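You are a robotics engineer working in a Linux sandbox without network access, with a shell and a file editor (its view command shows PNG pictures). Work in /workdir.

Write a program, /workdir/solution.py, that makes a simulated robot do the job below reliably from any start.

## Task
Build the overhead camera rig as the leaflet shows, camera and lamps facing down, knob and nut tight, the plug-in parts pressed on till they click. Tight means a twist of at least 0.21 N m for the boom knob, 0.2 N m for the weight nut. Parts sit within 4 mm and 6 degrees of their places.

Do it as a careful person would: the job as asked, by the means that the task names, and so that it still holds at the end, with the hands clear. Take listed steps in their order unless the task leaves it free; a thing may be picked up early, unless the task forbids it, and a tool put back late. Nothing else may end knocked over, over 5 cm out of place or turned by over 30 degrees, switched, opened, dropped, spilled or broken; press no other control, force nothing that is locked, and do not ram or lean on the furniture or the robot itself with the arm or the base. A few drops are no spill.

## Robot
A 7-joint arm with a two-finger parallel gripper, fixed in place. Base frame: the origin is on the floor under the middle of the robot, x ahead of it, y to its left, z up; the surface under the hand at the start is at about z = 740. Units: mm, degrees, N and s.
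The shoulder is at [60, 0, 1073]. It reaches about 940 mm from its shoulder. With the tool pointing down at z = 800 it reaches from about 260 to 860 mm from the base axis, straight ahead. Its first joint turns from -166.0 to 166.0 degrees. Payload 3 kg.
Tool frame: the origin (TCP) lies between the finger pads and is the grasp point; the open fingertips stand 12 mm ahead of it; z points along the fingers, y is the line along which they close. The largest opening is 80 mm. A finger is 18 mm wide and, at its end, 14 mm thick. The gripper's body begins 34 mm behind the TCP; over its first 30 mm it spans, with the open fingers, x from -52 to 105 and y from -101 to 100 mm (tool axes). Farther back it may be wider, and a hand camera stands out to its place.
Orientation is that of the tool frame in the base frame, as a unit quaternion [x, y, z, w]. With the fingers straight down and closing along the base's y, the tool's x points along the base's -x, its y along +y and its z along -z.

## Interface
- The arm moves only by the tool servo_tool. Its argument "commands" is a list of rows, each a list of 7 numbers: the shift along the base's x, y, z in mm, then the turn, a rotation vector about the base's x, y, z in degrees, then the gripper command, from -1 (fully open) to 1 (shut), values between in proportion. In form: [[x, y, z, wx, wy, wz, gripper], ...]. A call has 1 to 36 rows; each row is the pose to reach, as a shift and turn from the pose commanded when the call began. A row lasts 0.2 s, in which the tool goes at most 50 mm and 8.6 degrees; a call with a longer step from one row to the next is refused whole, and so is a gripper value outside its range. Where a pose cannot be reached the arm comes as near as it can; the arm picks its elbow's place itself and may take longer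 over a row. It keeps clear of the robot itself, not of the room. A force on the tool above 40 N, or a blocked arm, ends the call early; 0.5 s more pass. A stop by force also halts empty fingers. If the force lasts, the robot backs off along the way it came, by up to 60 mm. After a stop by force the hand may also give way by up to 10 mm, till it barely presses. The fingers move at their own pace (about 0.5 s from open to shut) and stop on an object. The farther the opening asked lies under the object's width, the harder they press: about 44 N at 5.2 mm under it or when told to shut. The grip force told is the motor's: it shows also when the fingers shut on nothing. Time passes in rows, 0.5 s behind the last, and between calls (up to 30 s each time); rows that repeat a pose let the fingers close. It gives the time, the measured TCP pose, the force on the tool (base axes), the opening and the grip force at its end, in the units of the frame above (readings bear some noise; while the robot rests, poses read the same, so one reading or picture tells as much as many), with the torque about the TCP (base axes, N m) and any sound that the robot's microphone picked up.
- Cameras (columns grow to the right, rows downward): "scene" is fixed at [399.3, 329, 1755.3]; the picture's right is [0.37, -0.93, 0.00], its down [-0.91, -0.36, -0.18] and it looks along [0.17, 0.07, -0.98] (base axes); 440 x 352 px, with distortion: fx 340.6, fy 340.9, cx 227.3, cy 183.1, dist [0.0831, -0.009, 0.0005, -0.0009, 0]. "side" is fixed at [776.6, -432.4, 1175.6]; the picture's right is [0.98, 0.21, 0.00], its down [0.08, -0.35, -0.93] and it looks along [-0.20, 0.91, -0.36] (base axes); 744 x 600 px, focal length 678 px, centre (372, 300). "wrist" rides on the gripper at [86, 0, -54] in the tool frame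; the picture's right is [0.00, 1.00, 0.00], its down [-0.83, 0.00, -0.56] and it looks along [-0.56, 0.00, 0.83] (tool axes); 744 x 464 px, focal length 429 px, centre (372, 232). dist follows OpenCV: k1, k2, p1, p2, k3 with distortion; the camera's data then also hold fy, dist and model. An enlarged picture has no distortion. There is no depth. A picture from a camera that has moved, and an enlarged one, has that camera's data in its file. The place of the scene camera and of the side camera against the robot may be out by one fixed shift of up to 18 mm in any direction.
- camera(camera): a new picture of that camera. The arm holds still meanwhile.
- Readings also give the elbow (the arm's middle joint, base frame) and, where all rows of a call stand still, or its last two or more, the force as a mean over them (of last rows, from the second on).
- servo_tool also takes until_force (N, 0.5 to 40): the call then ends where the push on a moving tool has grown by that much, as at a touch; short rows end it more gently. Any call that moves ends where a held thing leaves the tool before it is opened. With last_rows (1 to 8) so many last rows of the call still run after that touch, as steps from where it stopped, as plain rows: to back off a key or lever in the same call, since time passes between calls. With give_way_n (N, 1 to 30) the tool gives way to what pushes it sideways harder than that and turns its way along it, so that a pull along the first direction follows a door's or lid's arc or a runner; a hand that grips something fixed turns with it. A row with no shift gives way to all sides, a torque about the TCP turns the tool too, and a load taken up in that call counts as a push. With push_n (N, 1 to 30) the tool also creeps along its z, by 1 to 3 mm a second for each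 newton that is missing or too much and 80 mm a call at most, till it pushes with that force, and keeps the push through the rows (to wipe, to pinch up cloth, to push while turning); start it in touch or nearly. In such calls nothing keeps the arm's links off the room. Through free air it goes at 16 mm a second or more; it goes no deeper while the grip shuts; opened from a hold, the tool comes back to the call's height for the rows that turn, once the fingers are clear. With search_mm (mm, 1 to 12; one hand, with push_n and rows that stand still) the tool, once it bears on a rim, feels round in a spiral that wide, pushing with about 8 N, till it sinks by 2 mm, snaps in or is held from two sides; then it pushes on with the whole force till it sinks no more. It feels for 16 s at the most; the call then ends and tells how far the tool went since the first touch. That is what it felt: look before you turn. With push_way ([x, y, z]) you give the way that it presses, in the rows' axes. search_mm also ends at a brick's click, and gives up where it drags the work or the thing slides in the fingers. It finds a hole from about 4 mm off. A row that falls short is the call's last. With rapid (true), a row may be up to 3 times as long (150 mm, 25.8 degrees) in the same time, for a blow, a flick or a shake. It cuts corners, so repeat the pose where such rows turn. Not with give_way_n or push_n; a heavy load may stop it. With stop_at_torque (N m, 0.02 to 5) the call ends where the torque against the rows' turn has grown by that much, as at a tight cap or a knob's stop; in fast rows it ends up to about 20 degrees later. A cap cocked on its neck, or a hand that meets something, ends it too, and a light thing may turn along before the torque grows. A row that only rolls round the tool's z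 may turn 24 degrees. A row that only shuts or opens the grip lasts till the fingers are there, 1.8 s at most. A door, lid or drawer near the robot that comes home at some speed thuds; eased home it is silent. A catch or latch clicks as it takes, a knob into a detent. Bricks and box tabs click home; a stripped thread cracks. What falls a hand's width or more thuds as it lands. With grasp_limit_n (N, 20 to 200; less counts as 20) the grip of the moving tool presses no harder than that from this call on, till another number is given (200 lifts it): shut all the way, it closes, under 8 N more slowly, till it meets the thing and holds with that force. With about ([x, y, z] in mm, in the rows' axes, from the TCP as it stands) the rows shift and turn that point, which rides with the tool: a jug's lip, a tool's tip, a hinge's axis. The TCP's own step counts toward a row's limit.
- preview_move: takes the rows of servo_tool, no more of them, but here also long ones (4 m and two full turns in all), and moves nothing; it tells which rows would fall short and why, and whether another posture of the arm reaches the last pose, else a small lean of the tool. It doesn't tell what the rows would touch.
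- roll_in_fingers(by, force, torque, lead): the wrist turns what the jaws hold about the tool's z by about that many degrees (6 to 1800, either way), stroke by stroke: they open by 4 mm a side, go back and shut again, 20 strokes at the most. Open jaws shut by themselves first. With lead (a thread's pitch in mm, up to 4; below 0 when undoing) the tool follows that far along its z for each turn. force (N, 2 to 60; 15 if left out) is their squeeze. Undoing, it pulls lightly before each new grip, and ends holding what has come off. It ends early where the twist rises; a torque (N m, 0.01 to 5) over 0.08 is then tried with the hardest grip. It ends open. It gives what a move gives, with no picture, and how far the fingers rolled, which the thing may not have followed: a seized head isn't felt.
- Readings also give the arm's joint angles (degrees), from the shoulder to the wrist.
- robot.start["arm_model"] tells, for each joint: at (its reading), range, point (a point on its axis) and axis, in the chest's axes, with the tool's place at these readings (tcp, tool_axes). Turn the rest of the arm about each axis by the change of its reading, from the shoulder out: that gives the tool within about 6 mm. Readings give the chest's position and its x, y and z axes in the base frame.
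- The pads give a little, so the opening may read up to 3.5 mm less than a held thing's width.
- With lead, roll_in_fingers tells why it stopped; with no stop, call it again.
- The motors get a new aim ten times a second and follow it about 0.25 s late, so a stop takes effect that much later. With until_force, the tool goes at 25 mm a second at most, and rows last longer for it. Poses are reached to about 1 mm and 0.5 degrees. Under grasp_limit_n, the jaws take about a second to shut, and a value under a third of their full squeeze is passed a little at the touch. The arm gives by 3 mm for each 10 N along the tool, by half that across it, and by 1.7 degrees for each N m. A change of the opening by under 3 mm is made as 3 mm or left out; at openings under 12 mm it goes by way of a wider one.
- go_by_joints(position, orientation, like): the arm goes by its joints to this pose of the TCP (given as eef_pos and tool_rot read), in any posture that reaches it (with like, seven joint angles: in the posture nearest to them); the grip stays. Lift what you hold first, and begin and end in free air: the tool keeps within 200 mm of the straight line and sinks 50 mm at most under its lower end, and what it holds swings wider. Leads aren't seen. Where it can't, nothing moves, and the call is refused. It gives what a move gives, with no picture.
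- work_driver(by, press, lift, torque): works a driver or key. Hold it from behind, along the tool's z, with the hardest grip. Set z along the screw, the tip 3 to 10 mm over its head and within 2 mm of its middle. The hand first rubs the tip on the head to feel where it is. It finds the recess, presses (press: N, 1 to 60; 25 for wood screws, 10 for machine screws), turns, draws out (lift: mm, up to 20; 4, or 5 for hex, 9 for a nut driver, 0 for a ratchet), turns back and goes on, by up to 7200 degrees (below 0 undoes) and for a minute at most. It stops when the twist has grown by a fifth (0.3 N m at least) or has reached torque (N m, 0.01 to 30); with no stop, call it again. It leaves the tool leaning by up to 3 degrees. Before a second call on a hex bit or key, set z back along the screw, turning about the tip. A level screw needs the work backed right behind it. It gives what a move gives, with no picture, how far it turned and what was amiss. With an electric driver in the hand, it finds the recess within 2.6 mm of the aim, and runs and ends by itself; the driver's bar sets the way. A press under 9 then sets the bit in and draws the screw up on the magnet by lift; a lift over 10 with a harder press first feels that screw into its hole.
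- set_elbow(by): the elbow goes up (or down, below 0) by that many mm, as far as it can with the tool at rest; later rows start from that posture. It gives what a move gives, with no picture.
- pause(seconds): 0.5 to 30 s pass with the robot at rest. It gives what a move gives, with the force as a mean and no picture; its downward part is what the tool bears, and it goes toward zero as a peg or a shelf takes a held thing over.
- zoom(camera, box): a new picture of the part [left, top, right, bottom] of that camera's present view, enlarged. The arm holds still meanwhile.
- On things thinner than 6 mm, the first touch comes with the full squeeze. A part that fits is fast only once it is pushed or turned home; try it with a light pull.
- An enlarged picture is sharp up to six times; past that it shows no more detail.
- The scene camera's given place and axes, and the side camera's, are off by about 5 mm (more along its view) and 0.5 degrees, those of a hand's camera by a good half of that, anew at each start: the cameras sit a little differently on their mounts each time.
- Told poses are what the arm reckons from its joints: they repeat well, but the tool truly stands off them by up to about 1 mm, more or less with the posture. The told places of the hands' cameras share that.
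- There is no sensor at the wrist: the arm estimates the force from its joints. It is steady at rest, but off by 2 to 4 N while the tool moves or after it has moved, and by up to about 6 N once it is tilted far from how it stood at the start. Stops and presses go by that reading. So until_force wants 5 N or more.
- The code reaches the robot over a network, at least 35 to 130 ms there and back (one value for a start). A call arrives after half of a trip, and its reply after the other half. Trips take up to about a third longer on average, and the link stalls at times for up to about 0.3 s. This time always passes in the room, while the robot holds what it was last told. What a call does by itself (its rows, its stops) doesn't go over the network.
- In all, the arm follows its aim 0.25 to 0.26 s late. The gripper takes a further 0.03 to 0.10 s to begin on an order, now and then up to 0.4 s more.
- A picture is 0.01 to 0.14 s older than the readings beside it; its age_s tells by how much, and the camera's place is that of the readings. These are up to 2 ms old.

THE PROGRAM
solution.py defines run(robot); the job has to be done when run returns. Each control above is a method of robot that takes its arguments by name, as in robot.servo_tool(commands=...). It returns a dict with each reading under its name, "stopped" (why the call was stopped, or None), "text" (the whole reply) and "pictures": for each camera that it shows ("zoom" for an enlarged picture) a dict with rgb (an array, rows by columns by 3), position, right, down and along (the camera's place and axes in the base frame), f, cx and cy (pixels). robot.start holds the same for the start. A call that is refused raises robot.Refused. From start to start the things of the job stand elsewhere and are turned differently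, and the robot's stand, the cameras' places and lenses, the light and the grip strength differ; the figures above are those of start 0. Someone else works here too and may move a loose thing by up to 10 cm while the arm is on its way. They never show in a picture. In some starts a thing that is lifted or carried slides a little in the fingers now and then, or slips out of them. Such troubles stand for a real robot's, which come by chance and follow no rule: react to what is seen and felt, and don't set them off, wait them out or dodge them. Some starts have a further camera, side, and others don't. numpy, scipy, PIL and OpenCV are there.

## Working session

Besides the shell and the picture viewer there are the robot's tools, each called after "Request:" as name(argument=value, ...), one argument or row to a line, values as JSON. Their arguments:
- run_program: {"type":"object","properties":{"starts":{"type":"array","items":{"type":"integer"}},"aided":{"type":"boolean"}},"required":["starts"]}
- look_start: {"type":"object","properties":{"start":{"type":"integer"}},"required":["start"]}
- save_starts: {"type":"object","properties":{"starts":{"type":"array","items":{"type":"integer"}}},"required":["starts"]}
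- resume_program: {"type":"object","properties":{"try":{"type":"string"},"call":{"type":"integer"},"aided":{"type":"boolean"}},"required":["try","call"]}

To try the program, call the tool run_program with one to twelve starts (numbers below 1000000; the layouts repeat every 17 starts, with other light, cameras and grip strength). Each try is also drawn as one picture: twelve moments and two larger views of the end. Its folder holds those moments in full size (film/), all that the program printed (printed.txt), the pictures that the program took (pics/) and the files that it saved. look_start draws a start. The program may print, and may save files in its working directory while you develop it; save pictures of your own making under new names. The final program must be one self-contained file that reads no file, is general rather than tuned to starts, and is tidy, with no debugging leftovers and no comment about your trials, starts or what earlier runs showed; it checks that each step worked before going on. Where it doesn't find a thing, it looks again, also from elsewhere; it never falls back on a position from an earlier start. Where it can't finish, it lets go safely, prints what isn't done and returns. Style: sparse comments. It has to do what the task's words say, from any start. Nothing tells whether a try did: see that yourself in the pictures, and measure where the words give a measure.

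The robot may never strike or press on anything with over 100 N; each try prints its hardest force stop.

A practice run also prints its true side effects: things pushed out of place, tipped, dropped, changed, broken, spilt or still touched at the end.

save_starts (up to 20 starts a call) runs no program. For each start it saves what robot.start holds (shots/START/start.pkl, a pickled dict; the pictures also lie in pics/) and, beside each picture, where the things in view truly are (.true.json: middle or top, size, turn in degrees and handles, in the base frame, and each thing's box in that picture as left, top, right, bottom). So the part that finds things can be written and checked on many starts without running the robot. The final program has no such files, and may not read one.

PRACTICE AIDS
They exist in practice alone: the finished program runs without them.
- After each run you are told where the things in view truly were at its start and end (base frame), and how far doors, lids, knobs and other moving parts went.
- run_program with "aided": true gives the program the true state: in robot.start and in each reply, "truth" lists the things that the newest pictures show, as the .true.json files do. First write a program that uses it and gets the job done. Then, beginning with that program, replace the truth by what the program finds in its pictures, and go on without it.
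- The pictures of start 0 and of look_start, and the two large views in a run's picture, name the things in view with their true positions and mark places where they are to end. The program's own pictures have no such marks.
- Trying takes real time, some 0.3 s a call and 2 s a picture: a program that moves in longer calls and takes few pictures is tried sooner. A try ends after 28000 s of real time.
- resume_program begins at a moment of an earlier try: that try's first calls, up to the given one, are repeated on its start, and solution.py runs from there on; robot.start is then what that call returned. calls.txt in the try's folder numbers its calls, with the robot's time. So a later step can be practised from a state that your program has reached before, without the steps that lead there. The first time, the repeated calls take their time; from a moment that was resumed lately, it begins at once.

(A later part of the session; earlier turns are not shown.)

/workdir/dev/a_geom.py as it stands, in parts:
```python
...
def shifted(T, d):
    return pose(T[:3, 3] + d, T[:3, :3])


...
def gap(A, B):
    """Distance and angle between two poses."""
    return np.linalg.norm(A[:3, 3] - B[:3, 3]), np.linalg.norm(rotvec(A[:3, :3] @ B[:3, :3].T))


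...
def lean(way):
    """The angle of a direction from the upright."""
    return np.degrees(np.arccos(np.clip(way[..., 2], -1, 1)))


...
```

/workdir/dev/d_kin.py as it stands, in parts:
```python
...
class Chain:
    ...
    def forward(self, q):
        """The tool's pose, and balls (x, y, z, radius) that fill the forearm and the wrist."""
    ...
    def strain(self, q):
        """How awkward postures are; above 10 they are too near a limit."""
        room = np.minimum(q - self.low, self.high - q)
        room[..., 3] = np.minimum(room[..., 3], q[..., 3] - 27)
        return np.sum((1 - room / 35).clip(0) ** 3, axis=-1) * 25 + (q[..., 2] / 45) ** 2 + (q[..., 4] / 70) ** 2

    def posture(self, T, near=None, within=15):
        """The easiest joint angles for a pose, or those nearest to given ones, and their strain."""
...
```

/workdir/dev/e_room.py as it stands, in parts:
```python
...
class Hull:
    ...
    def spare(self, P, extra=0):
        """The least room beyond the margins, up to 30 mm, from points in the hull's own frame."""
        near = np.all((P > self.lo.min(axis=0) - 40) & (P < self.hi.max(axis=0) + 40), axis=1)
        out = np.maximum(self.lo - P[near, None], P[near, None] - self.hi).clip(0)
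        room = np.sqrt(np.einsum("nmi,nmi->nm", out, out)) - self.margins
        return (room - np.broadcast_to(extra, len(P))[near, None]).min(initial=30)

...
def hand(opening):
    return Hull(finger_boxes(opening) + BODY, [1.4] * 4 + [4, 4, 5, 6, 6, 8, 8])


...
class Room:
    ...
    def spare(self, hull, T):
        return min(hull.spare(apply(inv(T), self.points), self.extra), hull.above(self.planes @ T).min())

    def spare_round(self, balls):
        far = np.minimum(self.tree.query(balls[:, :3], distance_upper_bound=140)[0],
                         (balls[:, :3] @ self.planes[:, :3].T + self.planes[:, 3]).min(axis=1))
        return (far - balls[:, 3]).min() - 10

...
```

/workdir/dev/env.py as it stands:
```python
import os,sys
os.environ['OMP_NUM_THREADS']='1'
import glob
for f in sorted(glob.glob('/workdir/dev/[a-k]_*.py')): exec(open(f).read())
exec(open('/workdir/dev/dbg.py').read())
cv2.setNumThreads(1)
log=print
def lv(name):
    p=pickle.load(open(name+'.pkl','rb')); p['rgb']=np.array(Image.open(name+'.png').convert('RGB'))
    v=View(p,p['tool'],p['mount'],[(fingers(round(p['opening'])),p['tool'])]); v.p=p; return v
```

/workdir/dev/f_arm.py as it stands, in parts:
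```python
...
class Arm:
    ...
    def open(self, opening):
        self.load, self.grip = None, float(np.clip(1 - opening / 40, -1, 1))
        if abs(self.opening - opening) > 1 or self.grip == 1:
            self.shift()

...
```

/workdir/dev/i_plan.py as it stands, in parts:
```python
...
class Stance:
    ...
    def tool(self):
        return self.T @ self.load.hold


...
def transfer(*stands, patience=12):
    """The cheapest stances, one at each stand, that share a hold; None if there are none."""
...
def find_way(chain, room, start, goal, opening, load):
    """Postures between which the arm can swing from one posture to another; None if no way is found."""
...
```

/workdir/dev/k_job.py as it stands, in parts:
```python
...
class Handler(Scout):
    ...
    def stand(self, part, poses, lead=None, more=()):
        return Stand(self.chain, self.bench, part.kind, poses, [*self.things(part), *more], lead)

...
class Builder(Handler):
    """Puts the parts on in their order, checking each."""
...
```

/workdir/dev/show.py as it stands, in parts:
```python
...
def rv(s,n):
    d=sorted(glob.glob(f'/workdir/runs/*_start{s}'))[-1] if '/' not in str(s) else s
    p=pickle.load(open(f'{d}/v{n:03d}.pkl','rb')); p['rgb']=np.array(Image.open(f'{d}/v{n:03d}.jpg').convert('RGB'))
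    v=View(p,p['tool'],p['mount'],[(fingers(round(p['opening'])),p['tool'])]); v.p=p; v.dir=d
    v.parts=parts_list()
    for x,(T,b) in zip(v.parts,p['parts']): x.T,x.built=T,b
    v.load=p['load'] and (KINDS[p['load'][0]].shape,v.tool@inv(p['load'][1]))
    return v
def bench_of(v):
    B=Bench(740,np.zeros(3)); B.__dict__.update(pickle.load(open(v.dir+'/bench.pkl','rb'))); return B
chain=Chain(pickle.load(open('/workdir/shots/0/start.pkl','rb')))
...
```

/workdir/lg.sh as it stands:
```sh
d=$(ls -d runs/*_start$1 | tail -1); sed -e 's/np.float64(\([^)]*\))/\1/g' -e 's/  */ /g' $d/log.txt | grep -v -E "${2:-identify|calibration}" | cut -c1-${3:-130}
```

Request:
run_program(
  starts=[51,53,54,56,57,61],
)

```text
start 51: the program ran to its end; ended at 739 s after 338 calls; force stops 0; side effects: none; picture: runs/020_start51/film.png
truly, at the start (base frame, mm): rig base middle [610.0, 363.0, 761.0], turned -45.0 degrees; boom arm middle [815.0, 332.0, 768.0], turned -47.0 degrees; counterweight middle [401.0, 604.0, 745.0], turned -43.0 degrees; counterweight middle [596.0, 619.0, 745.0], turned -94.0 degrees; counterweight middle [702.0, 201.0, 745.0], turned -93.0 degrees; small camera middle [683.0, 458.0, 761.0], turned 56.0 degrees; puck lamp middle [410.0, 464.0, 755.0], turned -26.0 degrees; puck lamp middle [442.0, 530.0, 755.0], turned -100.0 degrees; thick pole middle [555.0, 556.0, 753.0], turned 142.0 degrees; thin pole middle [516.0, 488.0, 796.0], turned -12.0 degrees; boom knob middle [803.0, 169.0, 749.0], turned 68.0 degrees; weight nut middle [399.0, 327.0, 748.0], turned -81.0 degrees; camera battery middle [493.0, 228.0, 749.0], turned -137.0 degrees; plug-in microphone middle [474.0, 290.0, 750.0], turned -137.0 degrees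; foam windshield middle [612.0, 190.0, 755.0], turned -76.0 degrees
truly, at the end (base frame, mm): rig base middle [610.0, 363.0, 761.0], turned -45.0 degrees; boom arm middle [640.0, 392.0, 953.0], turned 45.0 degrees; counterweight middle [401.0, 604.0, 745.0], turned -43.0 degrees; counterweight middle [596.0, 619.0, 745.0], turned -94.0 degrees; counterweight middle [560.0, 314.0, 944.0], turned -142.0 degrees; small camera middle [264.0, 442.0, 761.0], turned 0.0 degrees; puck lamp middle [410.0, 464.0, 755.0], turned -26.0 degrees; puck lamp middle [442.0, 530.0, 755.0], turned -100.0 degrees; thick pole middle [610.0, 363.0, 813.0], turned -45.0 degrees; thin pole middle [610.0, 363.0, 902.0], turned -135.0 degrees; boom knob middle [610.0, 363.0, 954.0], turned 81.0 degrees; weight nut middle [399.0, 327.0, 748.0], turned -81.0 degrees; camera battery middle [493.0, 228.0, 749.0], turned -137.0 degrees; plug-in microphone middle [474.0, 290.0, 750.0], turned -137.0 degrees; foam windshield middle [612.0, 190.0, 755.0], turned -76.0 degrees
Stopped: there is no free way for the arm.
Not done: counterweight, counterweight, weight nut, camera, battery, lamp, lamp, microphone, windshield

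start 53: the program ran to its end; ended at 660 s after 289 calls; force stops 0; side effects: none; picture: runs/020_start53/film.png
truly, at the start (base frame, mm): rig base middle [638.0, -125.0, 761.0], turned -90.0 degrees; boom arm middle [758.0, -252.0, 768.0], turned -90.0 degrees; counterweight middle [622.0, -336.0, 745.0], turned 76.0 degrees; counterweight middle [702.0, -3.0, 745.0], turned 15.0 degrees; counterweight middle [783.0, 28.0, 745.0], turned -11.0 degrees; small camera middle [410.0, -385.0, 761.0], turned -18.0 degrees; puck lamp middle [605.0, -11.0, 755.0], turned 35.0 degrees; puck lamp middle [537.0, 163.0, 755.0], turned 64.0 degrees; thick pole middle [532.0, -73.0, 753.0], turned 83.0 degrees; thin pole middle [868.0, 106.0, 796.0], turned -92.0 degrees; boom knob middle [677.0, 110.0, 749.0], turned -116.0 degrees; weight nut middle [545.0, 57.0, 748.0], turned 34.0 degrees; camera battery middle [804.0, -81.0, 749.0], turned 124.0 degrees; plug-in microphone middle [561.0, -270.0, 750.0], turned 14.0 degrees; foam windshield middle [514.0, -409.0, 755.0], turned 153.0 degrees; corn cob round middle [596.0, -577.0, 759.0], turned -90.0 degrees
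truly, at the end (base frame, mm): rig base middle [638.0, -125.0, 761.0], turned -90.0 degrees; boom arm middle [596.0, -125.0, 953.0], turned -180.0 degrees; counterweight middle [622.0, -336.0, 745.0], turned 76.0 degrees; counterweight middle [702.0, -3.0, 745.0], turned 15.0 degrees; counterweight middle [783.0, 28.0, 745.0], turned -11.0 degrees; small camera middle [410.0, -385.0, 761.0], turned -18.0 degrees; puck lamp middle [605.0, -11.0, 755.0], turned 35.0 degrees; puck lamp middle [537.0, 163.0, 755.0], turned 64.0 degrees; thick pole middle [638.0, -125.0, 813.0], turned -90.0 degrees; thin pole middle [638.0, -125.0, 902.0], turned 90.0 degrees; boom knob middle [638.0, -125.0, 954.0], turned 99.0 degrees; weight nut middle [545.0, 57.0, 748.0], turned 34.0 degrees; camera battery middle [363.0, -508.0, 749.0], turned -150.0 degrees; plug-in microphone middle [561.0, -270.0, 750.0], turned 14.0 degrees; foam windshield middle [514.0, -409.0, 755.0], turned 153.0 degrees
Stopped: there is no free way for the arm.
Not done: counterweight, counterweight, counterweight, weight nut, camera, battery, lamp, lamp, microphone, windshield

start 54: the program ran to its end; ended at 320 s after 169 calls; force stops 0; side effects: none; picture: runs/020_start54/film.png
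truly, at the start (base frame, mm): rig base middle [626.0, -246.0, 761.0], turned -91.0 degrees; boom arm middle [769.0, -401.0, 768.0], turned -95.0 degrees; counterweight middle [603.0, -93.0, 745.0], turned 91.0 degrees; counterweight middle [735.0, -71.0, 745.0], turned 127.0 degrees; counterweight middle [571.0, 20.0, 745.0], turned -162.0 degrees; small camera middle [519.0, -104.0, 761.0], turned -7.0 degrees; puck lamp middle [622.0, 99.0, 755.0], turned 118.0 degrees; puck lamp middle [691.0, 48.0, 755.0], turned 97.0 degrees; thick pole middle [760.0, -161.0, 753.0], turned 177.0 degrees; thin pole middle [804.0, 0.0, 796.0], turned -124.0 degrees; boom knob middle [513.0, -483.0, 749.0], turned 175.0 degrees; weight nut middle [590.0, -37.0, 748.0], turned -160.0 degrees; camera battery middle [585.0, -389.0, 749.0], turned 13.0 degrees; plug-in microphone middle [453.0, -289.0, 750.0], turned -168.0 degrees; foam windshield middle [605.0, -532.0, 755.0], turned 61.0 degrees
truly, at the end (base frame, mm): rig base middle [677.0, -282.0, 761.0], turned -91.0 degrees; boom arm middle [769.0, -401.0, 768.0], turned -95.0 degrees; counterweight middle [603.0, -93.0, 745.0], turned 91.0 degrees; counterweight middle [735.0, -71.0, 745.0], turned 127.0 degrees; counterweight middle [571.0, 20.0, 745.0], turned -162.0 degrees; small camera middle [519.0, -104.0, 761.0], turned -7.0 degrees; puck lamp middle [622.0, 99.0, 755.0], turned 118.0 degrees; puck lamp middle [691.0, 48.0, 755.0], turned 97.0 degrees; thick pole middle [571.0, -205.0, 754.0], turned -129.0 degrees; thin pole middle [804.0, 0.0, 796.0], turned -124.0 degrees; boom knob middle [513.0, -483.0, 749.0], turned 175.0 degrees; weight nut middle [590.0, -37.0, 748.0], turned -160.0 degrees; camera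 battery middle [585.0, -389.0, 749.0], turned 13.0 degrees; plug-in microphone middle [453.0, -289.0, 750.0], turned -168.0 degrees; foam windshield middle [605.0, -532.0, 755.0], turned 61.0 degrees
Stopped: the thick pole is not to be seen.
Not done: thick pole, thin pole, boom, boom knob, counterweight, counterweight, counterweight, weight nut, camera, battery, lamp, lamp, microphone, windshield

start 56: the program ran to its end; ended at 1624 s after 814 calls; force stops 0; side effects: none; picture: runs/020_start56/film.png
truly, at the start (base frame, mm): rig base middle [765.0, -23.0, 761.0], turned -68.0 degrees; boom arm middle [755.0, -262.0, 768.0], turned -90.0 degrees; counterweight middle [618.0, 19.0, 745.0], turned -132.0 degrees; counterweight middle [364.0, 44.0, 745.0], turned 17.0 degrees; counterweight middle [553.0, 98.0, 745.0], turned 92.0 degrees; small camera middle [584.0, -72.0, 761.0], turned 129.0 degrees; puck lamp middle [713.0, 179.0, 755.0], turned -27.0 degrees; puck lamp middle [835.0, 138.0, 755.0], turned -173.0 degrees; thick pole middle [531.0, 219.0, 753.0], turned -164.0 degrees; thin pole middle [705.0, 116.0, 796.0], turned -69.0 degrees; boom knob middle [541.0, -235.0, 749.0], turned 119.0 degrees; weight nut middle [640.0, 108.0, 748.0], turned 91.0 degrees; camera battery middle [516.0, -374.0, 749.0], turned -178.0 degrees; plug-in microphone middle [460.0, -83.0, 750.0], turned 51.0 degrees; foam windshield middle [662.0, -491.0, 755.0], turned -147.0 degrees
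truly, at the end (base frame, mm): rig base middle [765.0, -23.0, 761.0], turned -68.0 degrees; boom arm middle [780.0, -62.0, 953.0], turned -68.0 degrees; counterweight middle [738.0, 42.0, 944.0], turned -51.0 degrees; counterweight middle [738.0, 42.0, 964.0], turned 149.0 degrees; counterweight middle [738.0, 42.0, 954.0], turned 138.0 degrees; small camera middle [814.0, -150.0, 938.0], turned 112.0 degrees; puck lamp middle [756.0, -172.0, 938.0], turned -136.0 degrees; puck lamp middle [871.0, -126.0, 938.0], turned -136.0 degrees; thick pole middle [765.0, -23.0, 813.0], turned -158.0 degrees; thin pole middle [765.0, -23.0, 902.0], turned 22.0 degrees; boom knob middle [765.0, -23.0, 954.0], turned 91.0 degrees; weight nut middle [739.0, 42.0, 978.0], turned -133.0 degrees; camera battery middle [814.0, -150.0, 965.0], turned -69.0 degrees; plug-in microphone middle [787.0, -81.0, 963.0], turned 141.0 degrees; foam windshield middle [814.0, -143.0, 754.0], turned 15.0 degrees
Stopped: there is no place to put the windshield down.
Not done: windshield

start 57: the program ran to its end; ended at 810 s after 400 calls; force stops 0; side effects: none; picture: runs/020_start57/film.png
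truly, at the start (base frame, mm): rig base middle [638.0, -175.0, 761.0], turned -90.0 degrees; boom arm middle [776.0, -327.0, 768.0], turned -89.0 degrees; counterweight middle [762.0, 12.0, 745.0], turned -77.0 degrees; counterweight middle [464.0, 142.0, 745.0], turned -161.0 degrees; counterweight middle [687.0, 67.0, 745.0], turned -158.0 degrees; small camera middle [656.0, -13.0, 761.0], turned -43.0 degrees; puck lamp middle [470.0, -17.0, 755.0], turned -12.0 degrees; puck lamp middle [582.0, 42.0, 755.0], turned 4.0 degrees; thick pole middle [400.0, -126.0, 753.0], turned -4.0 degrees; thin pole middle [745.0, 102.0, 796.0], turned -78.0 degrees; boom knob middle [634.0, -463.0, 749.0], turned 46.0 degrees; weight nut middle [539.0, -120.0, 748.0], turned 143.0 degrees; camera battery middle [454.0, -258.0, 749.0], turned -169.0 degrees; plug-in microphone middle [537.0, -392.0, 750.0], turned 128.0 degrees; foam windshield middle [649.0, -553.0, 755.0], turned 5.0 degrees
truly, at the end (base frame, mm): rig base middle [638.0, -175.0, 761.0], turned -90.0 degrees; boom arm middle [679.0, -176.0, 953.0], turned -1.0 degrees; counterweight middle [568.0, -173.0, 944.0], turned -168.0 degrees; counterweight middle [567.0, -174.0, 964.0], turned -132.0 degrees; counterweight middle [567.0, -175.0, 954.0], turned -79.0 degrees; small camera middle [656.0, -13.0, 761.0], turned -43.0 degrees; puck lamp middle [470.0, -17.0, 755.0], turned -12.0 degrees; puck lamp middle [582.0, 42.0, 755.0], turned 4.0 degrees; thick pole middle [638.0, -175.0, 813.0], turned -91.0 degrees; thin pole middle [638.0, -175.0, 902.0], turned -91.0 degrees; boom knob middle [638.0, -175.0, 954.0], turned 106.0 degrees; weight nut middle [539.0, -120.0, 748.0], turned 143.0 degrees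; camera battery middle [454.0, -258.0, 749.0], turned -169.0 degrees; plug-in microphone middle [537.0, -392.0, 750.0], turned 128.0 degrees; foam windshield middle [649.0, -553.0, 755.0], turned 5.0 degrees
Stopped: there is no free way for the arm.
Not done: weight nut, camera, battery, lamp, lamp, microphone, windshield

start 61: the program ran to its end; ended at 470 s after 283 calls; force stops 0; side effects: rig boom is still touched; picture: runs/020_start61/film.png
truly, at the start (base frame, mm): rig base middle [648.0, -225.0, 761.0], turned -93.0 degrees; boom arm middle [612.0, -396.0, 768.0], turned 178.0 degrees; counterweight middle [635.0, 35.0, 745.0], turned 35.0 degrees; counterweight middle [618.0, -49.0, 745.0], turned 162.0 degrees; counterweight middle [829.0, -366.0, 745.0], turned 8.0 degrees; small camera middle [532.0, -101.0, 761.0], turned -4.0 degrees; puck lamp middle [778.0, 64.0, 755.0], turned 2.0 degrees; puck lamp middle [790.0, -139.0, 755.0], turned -42.0 degrees; thick pole middle [719.0, -61.0, 753.0], turned 171.0 degrees; thin pole middle [833.0, -19.0, 796.0], turned -67.0 degrees; boom knob middle [700.0, -568.0, 749.0], turned 141.0 degrees; weight nut middle [540.0, -5.0, 748.0], turned 138.0 degrees; camera battery middle [517.0, -165.0, 749.0], turned 37.0 degrees; plug-in microphone middle [775.0, -443.0, 750.0], turned 45.0 degrees; foam windshield middle [567.0, -522.0, 755.0], turned -4.0 degrees
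truly, at the end (base frame, mm): rig base middle [648.0, -225.0, 761.0], turned -93.0 degrees; boom arm middle [647.0, -267.0, 954.0], turned -93.0 degrees; counterweight middle [635.0, 35.0, 745.0], turned 35.0 degrees; counterweight middle [618.0, -49.0, 745.0], turned 162.0 degrees; counterweight middle [392.0, -493.0, 745.0], turned 148.0 degrees; small camera middle [532.0, -101.0, 761.0], turned -4.0 degrees; puck lamp middle [778.0, 64.0, 755.0], turned 2.0 degrees; puck lamp middle [790.0, -139.0, 755.0], turned -42.0 degrees; thick pole middle [648.0, -225.0, 813.0], turned -93.0 degrees; thin pole middle [648.0, -225.0, 902.0], turned -93.0 degrees; boom knob middle [700.0, -568.0, 749.0], turned 141.0 degrees; weight nut middle [540.0, -5.0, 748.0], turned 138.0 degrees; camera battery middle [517.0, -165.0, 749.0], turned 37.0 degrees; plug-in microphone middle [369.0, -345.0, 750.0], turned 101.0 degrees; foam windshield middle [567.0, -522.0, 755.0], turned -4.0 degrees; corn cob round middle [673.0, -677.0, 759.0], turned -67.0 degrees
Stopped: there is no way to the seat of the boom knob.
Not done: boom knob, counterweight, counterweight, counterweight, weight nut, camera, battery, lamp, lamp, microphone, windshield
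```

```bash
cd /workdir; sh lg.sh 56 'identify|calibration|track|examine|gauge|aim|table' 175 | sed -n '9,200p' | cut -c1-150 | awk '!/TROUBLE/ || c++<6'
```

```text
161|19 fetch thin pole [(0.0, 0), (0.0, 0)] [ 0. 0. 83.2]
182|21 grip thin pole 23 22.3 [0.5 0.1 2.1]
200|26 press 8 [-3.1 -0. 8. ] [-0.1 0.1 17.8] 
204|26 press 13 [-4.4 0. 13. ] [ 0.2 -0. 17.8] 
207|26 TROUBLE the thin pole does not go in | time: 206.6 eef_pos: [765.3, -24.1, 955.1] tool_rot: [0.563, 0.827, 0.001, -0.002] contact_force: [0.2, 
233|30 press 8 [-2.5 0.8 10. ] [0.4 0. 1.7] 
239|30 reply None snap
239|30 press 31 [-7.4 0.6 22.4] [0.5 0.2 0.1] snap
249|33 judge thin pole 0.87 0.97 [-0.2 -0.1 0.1] 0.4 True
249|33 fetch boom [(1.5, 0), (0.0, 0)] [ 0. 0. 14.9]
266|35 grip boom 32 31.7 [-0.7 -0.9 2.1]
290|40 press 8 [0.2 0.9 8.3] [ 0.4 0.4 17.7] 
293|40 press 13 [ 1.1 2.2 13. ] [ 0.4 0.4 17.6] 
298|40 TROUBLE the boom does not go in | time: 297.6 eef_pos: [764.0, -24.6, 981.9] tool_rot: [0.83, -0.557, -0.003, -0.002] contact_force: [0.8, -0.9
319|44 press 8 [ 2.7 -0.5 8.6] [ 0.3 0.6 17.3] 
322|44 press 13 [ 1.1 -0.4 13.4] [ 0.4 0.5 17.2] 
328|44 reply stopped in row 2: it sank and bears again, or is held from two sides; the commanded pose i None
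334|44 press 10 [-2. -1.3 11.6] [1.1 1.4 0.6] 
343|47 judge boom 0.84 0.92 [-0.2 -0.8 -0.9] 2.4 True
343|47 fetch boom knob [(0.0, 0), (0.0, 0)] [ 0. 0. 19.8]
358|48 fetch boom knob [(0.0, 0), (0.0, 0)] [ 0. 0. 19.8]
385|50 grip boom knob 33 31.7 [ 0.7 -1.8 0.2]
411|55 press 8 [-2.4 2.4 8.9] [0.4 1.8 7.8] 
483|55 roll None [-0.1 2. 19. ] time: 483.4 eef_pos: [764.6, -22.1, 964.1] tool_rot: [0.86, 0.51, 0.007, -0.003] contact_force: [0.1, -1.0, 0.8] mean 
538|55 roll None [-0.4 1.6 15.8] time: 538.5 eef_pos: [764.3, -22.5, 960.9] tool_rot: [0.86, 0.51, 0.007, 0.003] contact_force: [0.1, 0.0, 1.8] mean f
588|55 reply the twist at the wrist rose to the torque asked for None
588|55 roll the twist at the wrist rose to the torque asked for [-0.3 1.7 15.2] time: 587.6 eef_pos: [764.4, -22.4, 960.3] tool_rot: [-0.124, 0.992, 0
594|58 judge boom knob 0.84 0.85 [-0.2 0.2 0.3] 0.5 True
594|58 fetch counterweight [(1.9, 0), (1.3, 0)] [ 0. 0. 13.5]
619|60 grip counterweight 40 39.2 [ 0.6 -0.4 0.1]
656|65 press 8 [-2.8 2.3 9.1] [ 0.4 1. -0. ] 
665|68 judge counterweight 0.8 0.96 [-0.1 -0.7 1. ] 0.7 True
665|68 fetch counterweight [(2.0, 0), (0.9, 0)] [ 0. 0. 13.5]
674|69 fetch counterweight [(2.0, 0), (0.9, 0)] [ 0. 0. 13.5]
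679|70 fetch counterweight [(2.0, 0), (0.9, 0)] [ 0. 0. 13.5]
685|71 fetch counterweight [(2.0, 0), (0.9, 0)] [ 0. 0. 13.5]
690|72 fetch counterweight [(2.0, 0), (0.9, 0)] [ 0. 0. 13.5]
709|74 grip counterweight 40 39.2 [ 0.9 -0.2 1.7]
739|79 press 8 [0.8 1.9 9.4] [0.8 0.8 0.5] 
748|82 judge counterweight 0.8 0.97 [ 0.1 -0.8 0.6] 0.6 True
748|82 fetch counterweight [(4.5, 15), (1.2, 15)] [-1.5 0. 16.3]
766|83 TROUBLE the counterweight is not where it was | time: 766.5 eef_pos: [360.2, 29.0, 814.0] tool_rot: [0.787, 0.604, 0.103, -0.079] contact_force
779|84 fetch counterweight [(3.4, 0), (0.9, 0)] [ 0. 0. 13.5]
804|86 grip counterweight 40 39.2 [-0.9 -0. 1.5]
840|91 press 8 [1.1 3.1 9. ] [0.1 1.2 0.1] 
848|94 judge counterweight 0.8 0.98 [ 0.2 -0.9 0.2] 0.2 True
848|94 fetch weight nut [(0.0, 0), (0.0, 0)] [ 0. 0. 20.5]
858|95 fetch weight nut [(0.0, 0), (0.0, 0)] [ 0. 0. 20.5]
863|96 fetch weight nut [(0.0, 0), (0.0, 0)] [ 0. 0. 20.5]
878|98 grip weight nut 27 25.6 [ 1.6 -0.6 2.2]
907|103 press 8 [-4.1 -0.5 8.3] [-0.1 0. 7.2] 
973|103 roll None [ 0.2 1. 19.1] time: 972.6 eef_pos: [738.4, 43.1, 988.8] tool_rot: [0.757, 0.653, -0.005, -0.005] contact_force: [-0.5, -1.0, 1.4] m
1024|103 roll None [ 0.1 1.1 17.2] time: 1023.8 eef_pos: [738.3, 43.2, 986.9] tool_rot: [0.759, 0.651, 0.0, 0.002] contact_force: [0.5, -1.3, 0.7] mea
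1076|103 roll None [ 0.7 0.3 15.4] time: 1076.2 eef_pos: [738.9, 42.4, 985.1] tool_rot: [0.76, 0.65, -0.002, -0.001] contact_force: [0.4, 0.2, 1.2] me
1135|103 roll None [-0.1 2.5 14.4] time: 1135.3 eef_pos: [738.1, 44.6, 984.1] tool_rot: [0.759, 0.651, -0.004, 0.004] contact_force: [0.1, -0.2, 1.4] 
1172|103 reply the twist at the wrist rose to the torque asked for None
1172|103 roll the twist at the wrist rose to the torque asked for [ 0.1 0.9 16.2] time: 1172.0 eef_pos: [738.3, 43.0, 985.9] tool_rot: [-0.243, 0.97, 
1179|106 judge weight nut 0.81 0.88 [ 0.5 -0.1 -0.3] 1.0 True
1179|106 fetch camera [(0.0, 0), (0.0, 0)] [ 0. 0. 42.]
1202|108 grip camera 43 42.5 [-0.5 -0.1 1.6]
1227|113 press 8 [-0.3 -1.7 8.1] [0.9 0.2 1. ] 
1234|116 judge camera 0.71 0.9 [-0.2 -1.4 1.2] 1.4 True
1234|116 fetch battery [(0.0, 0), (1.1, 0)] [ 0. 0. 19.8]
1258|118 grip battery 24 23.0 [-0.1 0.7 1.3]
1281|123 press 8 [-1.8 1.2 8.4] [1. 0.8 1.8] 
1288|123 reply None snap
1288|123 press 31 [-1.9 -1.1 22.3] [1.4 0.3 0. ] snap
1298|126 judge battery 0.68 0.94 [0.1 0.3 1.7] 1.6 True
1317|128 judge battery 0.64 0.97 [0.1 0.6 1.3] 1.6 True
1317|128 fetch lamp [(0.9, 15), (1.4, 15)] [-1.5 0. 31.2]
1334|129 fetch lamp [(0.9, 15), (1.4, 15)] [-1.5 0. 31.2]
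1343|130 fetch lamp [(0.9, 15), (1.4, 15)] [-1.5 0. 31.2]
1366|132 grip lamp 40 38.5 [1.4 0.2 0.8]
1368|134 TROUBLE there is no way to the seat of the lamp | time: 1367.5 eef_pos: [833.5, 137.7, 791.5] tool_rot: [0.384, 0.914, -0.047, 0.119] contact
1397|138 press 8 [1.1 0.5 8.2] [ 0.2 -0.3 -0.4] 
1405|141 judge lamp 0.78 0.67 [-1.4 -0.4 -0.2] 0.4 True
1405|141 fetch lamp [(0.0, 0), (1.2, 0)] [ 0. 0. 28.3]
1430|143 grip lamp 40 38.9 [-0.6 0.2 2.2]
1463|148 press 8 [-1.6 -0.2 9.4] [ 0.6 -0.4 -0.8] 
1470|151 judge lamp 0.74 0.92 [-0.8 -0.7 0.5] 0.4 True
1470|151 fetch microphone [(4.7, 45), (3.3, 45)] [ 7.5 0. 25.2]
1490|153 grip microphone 20 18.4 [0.5 2.5 3. ]
1521|158 press 8 [-2. 1.8 9. ] [-0.2 0.2 0.9] 
1525|158 reply None snap
1525|158 press 31 [-4. 0.1 21.4] [ 0.1 0.2 -0.3] snap
1534|161 judge microphone 0.89 0.96 [ 0.1 -0.2 0.1] 0.1 True
1534|161 fetch windshield [(0.2, 0), (0.0, 0)] [ 0. 0. 19.8]
1544|162 fetch windshield [(0.1, 0), (0.0, 0)] [ 0. 0. 19.8]
1550|163 fetch windshield [(0.1, 0), (0.0, 0)] [ 0. 0. 19.8]
1557|164 fetch windshield [(0.1, 0), (0.0, 0)] [ 0. 0. 19.8]
1572|166 grip windshield 28 16.2 [-0.2 -0.6 1.7]
1598|171 press 8 [ 0. -0.4 8.9] [ 0.6 -0.9 16.3] 
1602|171 press 13 [-0.4 -0.6 13.6] [ 0.5 -0.9 16.3] 
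1606|171 TROUBLE the windshield does not go in | time: 1605.9 eef_pos: [787.7, -82.4, 1021.1] tool_rot: [0.066, 0.963, -0.018, 0.262] contact_force: [
1609|171 TROUBLE there is no place to put the windshield down | time: 1608.8 eef_pos: [787.7, -82.5, 1060.9] tool_rot: [0.066, 0.963, -0.018, 0.262] c
1615|171 reply None thud
1624|172 END cpu 151
```

```bash
cd /workdir; sh lg.sh 56 'zzz' 420 | grep -E 'roll' | sed -e 's/eef_pos.*opening/ /' | cut -c1-260 | head -3; sh lg.sh 56 'identify|calibration|table' 120 | grep -E '^[0-9]+\|(2[1-9]|30|3[6-9]|4[0-4]|16[6-9]|17.) ' | grep -v -E 'TROUBLE|fetch'; for s in 51 53 57 61; do echo == $s; sh lg.sh $s 'identify|calibration|track|examine|gauge|aim|table|grip|reply|fetch' 90 | awk '!/TROUBLE/ || c++<5' | tail -n 19; done
```

```text
483|55 roll None [-0.1 2. 19. ] time: 483.4  : 49.0 finger_force: 0.0 joint angles: [16.3, 35.4, -23.1, 86.7, 15.8, 60.7, 108.0] elbow: [304.0, 37.7, 1286.9] chest position: [0.1, 0.3, 1072.9]
538|55 roll None [-0.4 1.6 15.8] time: 538.5  : 49.0 finger_force: 0.1 joint angles: [14.5, 34.8, -20.5, 87.5, 13.7, 59.3, 109.2] elbow: [302.8, 32.9, 1288.0] chest position: [0.1, 0.3, 1072.9] c
588|55 roll the twist at the wrist rose to the torque asked for [-0.3 1.7 15.2] time: 587.6  : 49.3 finger_force: 0.0 joint angles: [-3.4, 33.7, 1.9, 86.6, -1.2, 59.7, -15.4] elbow: [304.2, -12.1, 1290.1] chest position: [0.1, 0.3, 1072.9] ches
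177|21 examine thin pole 0.78 0.96 [217.] [0.1 0. ]
182|21 grip thin pole 23 22.3 [0.5 0.1 2.1]
182|22 gauge 0.71 0.77 [ 0.8 -0.6 -0. ] [ 0.2 0.3 -0.2]
190|25 gauge 0.77 0.83 [ 0.6 -0. -0.1] [ 0. -0.4 -0.1]
190|25 track 0.87 [1. 0.5]
190|25 aim 0.76 [-0.2 -0.2 0.2] [0.1 0.1 0.3]
192|26 gauge 0.73 0.79 [ 0.1 -0. -0. ] [-0.1 -0. 0.1]
200|26 press 8 [-3.1 -0. 8. ] [-0.1 0.1 17.8] 
204|26 press 13 [-4.4 0. 13. ] [ 0.2 -0. 17.8] 
216|29 gauge 0.78 0.84 [ 0. 0. -0.1] [-0.1 0.3 -0. ]
216|29 track 0.92 [0.7 0.3]
216|29 aim 0.86 [-0.1 -0.1 -0.3] [-0. 0.1 0.1]
219|30 gauge 0.8 0.86 [ 0. -0. -0.1] [ 0. 0. -0.]
233|30 press 8 [-2.5 0.8 10. ] [0.4 0. 1.7] 
239|30 reply None snap
239|30 press 31 [-7.4 0.6 22.4] [0.5 0.2 0.1] snap
266|36 gauge 0.84 0.9 [-0.9 -0.7 -0.1] [ 0.1 0.4 -0.1]
275|39 gauge 0.84 0.9 [-0.1 -0.1 0.1] [ 0. -0. 0.1]
275|39 track 0.85 [0.4 0.4]
275|39 aim 0.76 [ 0.1 -0. 0.1] [-0. 0.1 -0.5]
278|40 gauge 0.81 0.87 [-0. -0. 0.] [-0. -0. 0.]
290|40 press 8 [0.2 0.9 8.3] [ 0.4 0.4 17.7] 
293|40 press 13 [ 1.1 2.2 13. ] [ 0.4 0.4 17.6] 
305|43 gauge 0.83 0.89 [-0. 0. 0.] [ 0. -0. -0.]
305|43 track 0.85 [0.1 0.1]
305|43 aim 0.74 [ 0.1 -0. 0. ] [-0. 0.1 -0.3]
307|44 gauge 0.83 0.89 [0. 0. 0.] [-0. 0. -0.]
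319|44 press 8 [ 2.7 -0.5 8.6] [ 0.3 0.6 17.3] 
322|44 press 13 [ 1.1 -0.4 13.4] [ 0.4 0.5 17.2] 
328|44 reply stopped in row 2: it sank and bears again, or is held from two sides; the commanded pose i None
334|44 press 10 [-2. -1.3 11.6] [1.1 1.4 0.6] 
1565|166 examine windshield 0.8 0.93 [105.] [ 0.2 10. ]
1572|166 grip windshield 28 16.2 [-0.2 -0.6 1.7]
1572|167 gauge 0.37 0.44 [-2.1 -0.5 2.6] [ 0.2 -1. 0. ]
1583|170 gauge 0.29 0.42 [7.3 0.7 1.2] [-0.1 21.3 0.1]
1583|170 track 0.74 [0.6 0. ]
1583|170 aim 0.78 [ 0.1 0. -0.4] [-0. 0. 0.]
1587|171 gauge 0.3 0.4 [-3.2 0.2 1.4] [-0.1 10.2 0.2]
1598|171 press 8 [ 0. -0.4 8.9] [ 0.6 -0.9 16.3] 
1602|171 press 13 [-0.4 -0.6 13.6] [ 0.5 -0.9 16.3] 
1615|171 reply None thud
1624|172 END cpu 151
== 51
239|28 judge thick pole 0.88 0.67 [-0.1 0.2 0.2] 0.9 True
279|35 press 8 [-0.8 -0.3 8.3] [0.3 0.5 1.6] 
284|35 press 31 [-3. -2.1 19.8] [0.8 0.7 0.2] snap
292|38 judge thin pole 0.85 0.93 [ 0.2 -0.2 0.7] 0.3 True
348|45 press 8 [0.4 1.2 9.3] [0.8 0.5 0.3] 
356|48 judge boom 0.83 0.91 [ 0.4 0.6 -0.7] 2.4 True
404|56 press 8 [-0. 0.9 8.9] [ 0.3 -0. 7.4] 
475|56 roll None [ 1. -0.6 18.4] time: 474.8 eef_pos: [609.6, 363.1, 963.1] tool_rot: [0.6
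539|56 roll None [ 0.9 -0.7 16.1] time: 539.1 eef_pos: [609.5, 363.0, 960.8] tool_rot: [0.
580|56 roll the twist at the wrist rose to the torque asked for [ 1.1 -0.5 14.4] time: 580
587|59 judge boom knob 0.87 0.84 [-0. -0. 0.] 0.2 True
598|60 TROUBLE the counterweight is not where it was | time: 597.5 eef_pos: [700.4, 201.4,
708|75 press 8 [-0.1 -4.1 8.6] [-0.3 0.4 0.4] 
716|78 judge counterweight 0.82 0.94 [-0.4 0.3 0.4] 1.1 True
716|78 TROUBLE there is no free way for the arm | time: 715.5 eef_pos: [613.6, 288.5, 1019
716|78 TROUBLE there is no free way for the arm | time: 715.5 eef_pos: [613.6, 288.5, 1019
716|78 TROUBLE there is no free way for the arm | time: 715.5 eef_pos: [613.6, 288.5, 1019
716|78 TROUBLE there is no free way for the arm | time: 715.5 eef_pos: [613.6, 288.5, 1019
738|79 END cpu 105
== 53
239|27 press 8 [-0.8 1.7 8.1] [ 1.2 -0.1 0.4] 
242|27 press 31 [-4. 3.8 20.4] [ 0.9 0.3 -0.7] snap
252|30 judge thick pole 0.88 0.79 [-0.2 0.6 -0.2] 0.3 True
292|34 travel off [1.6 0.5] [ -9.2 22.4 2.4 102.1 -2.2 70.9 -5.8] [ -9.6 22.1 3. 102.6 -2.
307|37 press 8 [-0.9 0.7 9.1] [0.4 0.1 1.6] 
312|37 press 31 [-4.9 0.9 22.3] [ 0.3 0.2 -0. ] snap
321|40 judge thin pole 0.84 0.95 [ 0.2 -0.4 -0. ] 0.7 True
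370|47 press 8 [-2.5 -0.7 8.5] [ 0.3 0.1 -0.2] 
378|50 judge boom 0.82 0.92 [-0.4 -0.3 -1.4] 2.6 True
432|58 press 8 [ 1.3 -0.3 9.2] [1.4 0.7 6.7] 
504|58 roll None [ 1.2 0.8 19.6] time: 504.3 eef_pos: [638.1, -124.6, 964.6] tool_rot: [0.
560|58 roll None [ 0.8 1. 16.6] time: 560.5 eef_pos: [637.7, -124.4, 961.6] tool_rot: [0.9
618|58 roll the twist at the wrist rose to the torque asked for [ 1.9 1.4 14.2] time: 617.
624|61 judge boom knob 0.85 0.87 [0.3 0.4 0.4] 0.4 True
624|61 TROUBLE there is no free way for the arm | time: 624.4 eef_pos: [685.2, -163.4, 102
624|61 TROUBLE there is no free way for the arm | time: 624.4 eef_pos: [685.2, -163.4, 102
624|61 TROUBLE there is no free way for the arm | time: 624.4 eef_pos: [685.2, -163.4, 102
624|61 TROUBLE there is no free way for the arm | time: 624.4 eef_pos: [685.2, -163.4, 102
660|62 END cpu 118
== 57
636|71 judge counterweight 0.81 0.88 [-0. 0.7 0.3] 0.6 True
708|81 press 8 [-3. 0.2 9.3] [0.1 0.1 0.5] 
716|84 judge counterweight 0.7 0.96 [-0.5 -0.8 0.6] 0.8 True
760|91 press 8 [-4.3 2.3 8.8] [ 0.2 -0. 0.2] 
775|94 judge counterweight 0.77 0.97 [-0.6 0. 0.3] 1.0 True
775|94 aside weight nut [ 399.5 -381.2 740.1] -1 [2.5, 2.3]
775|94 TROUBLE there is no free way for the arm | time: 775.0 eef_pos: [540.4, -118.2, 104
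775|94 aside weight nut [ 399.5 -381.2 740.1] -1 [2.5, 2.3]
775|94 TROUBLE there is no free way for the arm | time: 775.0 eef_pos: [540.4, -118.2, 104
775|94 aside weight nut [ 399.5 -381.2 740.1] -1 [2.5, 2.3]
775|94 TROUBLE there is no free way for the arm | time: 775.0 eef_pos: [540.4, -118.2, 104
775|94 aside weight nut [ 399.5 -381.2 740.1] -1 [2.5, 2.3]
775|94 TROUBLE there is no free way for the arm | time: 775.0 eef_pos: [540.4, -118.2, 104
775|94 aside weight nut [ 399.5 -381.2 740.1] -1 [2.5, 2.3]
775|94 aside weight nut [ 399.5 -381.2 740.1] -1 [2.5, 2.3]
775|94 aside weight nut [ 399.5 -381.2 740.1] -1 [2.5, 2.3]
775|94 aside weight nut [ 399.5 -381.2 740.1] -1 [2.5, 2.3]
775|94 aside weight nut [ 399.5 -381.2 740.1] -1 [2.5, 2.3]
810|95 END cpu 125
== 61
179|20 aside microphone [ 370.2 -352.7 740.2] 0 [3.1, 0.5]
219|24 press 5 [-1.7 -0. 6.5] [-0.1 0.1 0.2] 
277|32 press 8 [-1.4 0.9 8.5] [ 1.4 -0.1 0.4] 
280|32 press 31 [-3.8 2.6 20.1] [ 1.1 0.3 -0.6] snap
289|35 judge thick pole 0.9 0.8 [ 0.2 0.5 -0.2] 0.4 True
336|42 press 8 [-0.9 0.7 8.8] [0.5 0.7 2.6] 
340|42 press 13 [-2.4 1.3 14.3] [0.7 0.7 2.5] 
343|42 press 31 [-6. 4. 21.] [0.3 1. 1. ] snap
353|45 judge thin pole 0.86 0.91 [0.2 0.1 1.1] 0.2 True
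406|52 press 8 [-0.6 -0.2 9.1] [0.7 0.2 0.8] 
415|55 judge boom 0.81 0.91 [-0.4 -0.7 -1. ] 2.4 True
415|55 aside boom knob [ 470.2 -412.7 740.2] 1 [7.8, 3.2]
431|56 aside boom knob [ 470.2 -412.7 740.2] 1 [5.9, 4.8]
437|57 aside boom knob [ 470.2 -412.7 740.2] 1 [4.3, 3.2]
458|60 TROUBLE there is no free way for the arm | time: 457.7 eef_pos: [697.4, -567.1, 781
458|61 TROUBLE there is no way to the seat of the boom knob | time: 457.7 eef_pos: [697.4,
458|62 TROUBLE there is no way to the seat of the boom knob | time: 457.7 eef_pos: [697.4,
458|62 TROUBLE there is no free way for the arm | time: 457.7 eef_pos: [697.4, -567.1, 781
470|66 END cpu 80
```

```bash
cd /workdir; for s in 51 53 56 57 61; do sh lg.sh $s 'zzz' 100 | grep -E 'examine (counterw|weight nut)|gone' | head -9 | sed "s/^/$s /"; done; echo; sh lg.sh 54 'calibration|table' 110 | grep -v 'identify' | head -30; sh lg.sh 54 'zzz' 110 | grep 'identify' | tail -7
cat > /tmp/a.py <<'E'
__name__='x'; exec(open('/workdir/dev/show.py').read())
np.set_printoptions(precision=1,suppress=True,linewidth=200)
for s,n in ((51,78),(53,61),(57,94),(61,60)):
    v=rv(s,n); B=bench_of(v); B.boards=[]
    room=B.room([p.item for p in v.parts if p.T is not None]); T,balls=chain.forward(v.p['q'])
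    print(s,v.p['q'],T[:3,3],room.spare_round(balls),room.spare(hand(round(v.p['opening'])),T),v.p['opening'], chain.strain(v.p['q']))
E
python3 /tmp/a.py
```

```text
51 598|60 examine counterweight 0.11 0.0 [-57.] [ 3.2 10. ]
51 624|64 examine counterweight 0.8 0.92 [127. 114.] [ 0.5 10. ]
51 632|65 examine counterweight 0.78 0.95 [124. 112.] [ 0.4 10. ]
51 644|66 examine counterweight 0.74 0.95 [114. 107.] [ 0.9 10. ]
51 650|67 examine counterweight 0.72 0.95 [111. 101.] [ 0.2 10. ]
51 660|68 examine counterweight 0.72 0.96 [111. 101.] [ 0.6 10. ]
51 666|69 examine counterweight 0.74 0.96 [115. 105.] [0.3 0. ]
51 672|70 examine counterweight 0.72 0.98 [217. 198.] [0.2 0. ]
56 605|59 examine counterweight 0.73 0.96 [112.] [0.6 0. ]
56 611|60 examine counterweight 0.72 0.98 [211.] [0.1 0. ]
56 674|69 examine counterweight 0.72 0.96 [108.] [ 0.3 10. ]
56 679|70 examine counterweight 0.73 0.96 [115.] [ 0.2 10. ]
56 685|71 examine counterweight 0.72 0.96 [108.] [ 0.1 10. ]
56 690|72 examine counterweight 0.75 0.96 [115.] [ 0.3 10. ]
56 696|73 examine counterweight 0.73 0.96 [114.] [0.3 0. ]
56 702|74 examine counterweight 0.75 0.98 [220.] [0. 0.]
56 766|83 examine counterweight 0.1 0.0 [-60.] [ 1.1 10. ]
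57 582|61 examine counterweight 0.66 0.96 [98.] [ 0.5 10. ]
57 588|62 examine counterweight 0.65 0.96 [97.] [0.1 0. ]
57 594|63 examine counterweight 0.67 0.98 [193.] [ 0.1 10. ]
57 647|72 examine counterweight 0.69 0.96 [108.] [ 0.2 10. ]
57 653|73 examine counterweight 0.67 0.96 [103.] [ 0.2 10. ]
57 658|74 examine counterweight 0.68 0.96 [102.] [ 0.5 10. ]
57 663|75 examine counterweight 0.66 0.96 [101.] [0.3 0. ]
57 670|76 examine counterweight 0.68 0.98 [204.] [0.2 0. ]
57 727|85 examine counterweight 0.67 0.96 [101.] [0.9 0. ]
61 104|10 examine counterweight 0.72 0.97 [115.] [0.1 0. ]
61 110|11 examine counterweight 0.69 0.96 [225.] [ 0.2 10. ]
61 145|14 examine counterweight 0.73 0.97 [117.] [ 1.3 10. ]

60|9 site 6.0 [ 626.6 -246.3 740.3] [ 1. -0. -0.] 0.0 []
60|9 fetch thick pole [(3.4, 30), (5.0, 60)] [ 3.8 0. 67.8]
105|10 examine thick pole 0.9 0.84 [91.] [0.8 0.1]
112|11 examine thick pole 0.89 0.88 [179.] [0.1 0. ]
119|11 grip thick pole 27 27.1 [ 2. -0.9 2.7]
119|12 gauge 0.87 0.97 [-1. 0.9 -1.5] [ 0.1 -0.1 0.1]
134|15 gauge 0.51 0.78 [-6.2 -0.1 15.9] [-0. 2.2 0.1]
134|15 track 0.31 [3.6 0. ]
134|15 aim 0.17 [ 0.5 -0.1 0.1] [-0. -0. -0.1]
138|16 gauge 0.8 0.95 [-2.5 0.2 4.1] [ 0. 5.7 -0.3]
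149|16 press 8 [-3.5 0.3 9. ] [-0.1 -0.2 -0.3] 
155|16 press 31 [-4.6 -0.4 22.3] [-0.3 -0.5 -4.1] 
164|19 track 0.32 [4. 0.1]
164|19 judge thick pole 0.15 0.01 [ 0.9 2.7 -2.5] 8.4 False
184|22 judge thick pole 0.13 0.02 [ 1. 0.9 -1. ] 7.0 False
320|51 END cpu 67
218|30 identify thick pole [0.77, 0.2, 0.11]
232|33 identify thick pole [0.75, 0.17, 0.1]
246|36 identify thick pole [0.74, 0.17, 0.1]
264|39 identify thick pole [0.81, 0.18, 0.14]
282|44 identify thick pole [0.76, 0.2, 0.11]
295|47 identify thick pole [0.74, 0.17, 0.1]
310|50 identify thick pole [0.73, 0.17, 0.11]
51 [ 28.   15.7  -0.5 105.5   0.1  58.7  -3.5] [ 613.9  288.6 1019.8] 343.78000889706755 30.0 48.5 0.00012549760644998742
53 [  5.3  20.7 -22.6  98.9   8.6  62.5 -34.9] [ 685.3 -163.1 1027. ] 229.114898625318 30.0 43.2 0.2673210380448476
57 [-12.2  -7.1  -1.6 131.5  -0.2  55.5 -72.7] [ 540.4 -118.2 1041.1] 388.02790520828773 30.0 48.1 0.00127236079617032
61 [ -53.7   77.7   13.3   57.6  -48.8    1.6 -148. ] [ 697.5 -567.7  761.4] 18.397322314212374 -1.4 31.8 2.1223997336500737
```

```bash
cd /workdir; python3 dev/show.py 3 500 51:60 56:83,167r,171r 57:94 61:60; cat > /tmp/a.py <<'E'
__name__='x'; exec(open('/workdir/dev/show.py').read())
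np.set_printoptions(precision=1,suppress=True,linewidth=200)
def job(s,n):
    v=rv(s,n); J=Builder.__new__(Builder); J.bench=bench_of(v); J.parts=v.parts; J.base=v.parts[0]; J.chain=chain; J.charted=True; J.site=J.base.T
    return J,v
for s,n,k in ((51,78,6),(53,61,5)):
    J,v=job(s,n); p=J.parts[k]
    for tw in sorted([x for x in J.parts if x.kind is p.kind and not x.built],key=lambda x:gap(x.T,J.base.T)[0]):
        st=transfer(J.stand(tw,[tw.T]),J.stand(tw,[p.seat],p.lead))
        if st: break
    a=st[0]; tool=shifted(a.tool,a.back); g,strain=chain.posture(tool,a.q,5); room=J.room(); T,balls=chain.forward(g)
    print(s,tw.T[:3,3],a.back,lean(-tool[:3,2]),g,strain,room.spare_round(balls),room.spare(hand(round(v.p['opening'])),T),a.opening, J.base.T[:3,3])
    print(find_way(chain,room,v.p['q'],g,v.p['opening'],None))
    for up in (30,60,120,200,300):
        q,st_=chain.posture(shifted(T,up*Z),g,8); print('  ',up,q,round(st_,1),room.spare_round(chain.forward(q)[1]).round(),room.spare(hand(48),chain.forward(q)[0]).round())
E
python3 /tmp/a.py
```

```text
51 [594.  619.7 740.1] [-13.4  -7.8  58. ] 15.00082112601013 [51.9 59.6 -2.5 67.9 -5.1 38.6 24.5] 0.008287826998802688 63.522866659073415 4.74249312236627 54 [608.7 363.1 740.4]
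None
   30 [51.6 56.4 -2.  69.2 -5.6 40.6 24.5] 0.0 72.0 7.0
   60 [51.2 53.4 -1.4 69.8 -6.1 42.8 24.5] 0.0 169.0 7.0
   120 [50.3 48.5  0.2 69.4 -7.1 48.2 24.5] 0.0 169.0 30.0
   200 [52.9 44.2 -3.7 65.1 -3.2 56.7 22. ] 0.0 169.0 30.0
   300 [50.5 44.3  0.5 50.3 -6.  71.4 22. ] 0.9 169.0 30.0
53 [700.2  -2.7 739.9] [-0.  0. 60.] 0.001153197914055954 [   0.1   36.7   -0.4  106.3    0.4   37.  -135.5] 0.00011403247804917262 29.066146098916136 0.13736737568473245 54 [ 637.1 -125.3  740.4]
None
   30 [   0.2   33.3   -0.5  106.8    0.4   39.9 -135.5] 0.0 47.0 0.0
   60 [   0.3   30.1   -0.5  106.9    0.4   43.  -135.5] 0.0 65.0 8.0
   120 [   0.4   24.5   -0.7  105.9    0.4   49.6 -135.5] 0.0 210.0 15.0
   200 [   0.7   18.8   -1.1  102.     0.4   59.3 -135.5] 0.0 210.0 30.0
   300 [   1.1   14.9   -1.5   92.6    0.4   72.5 -135.5] 0.0 210.0 30.0
```

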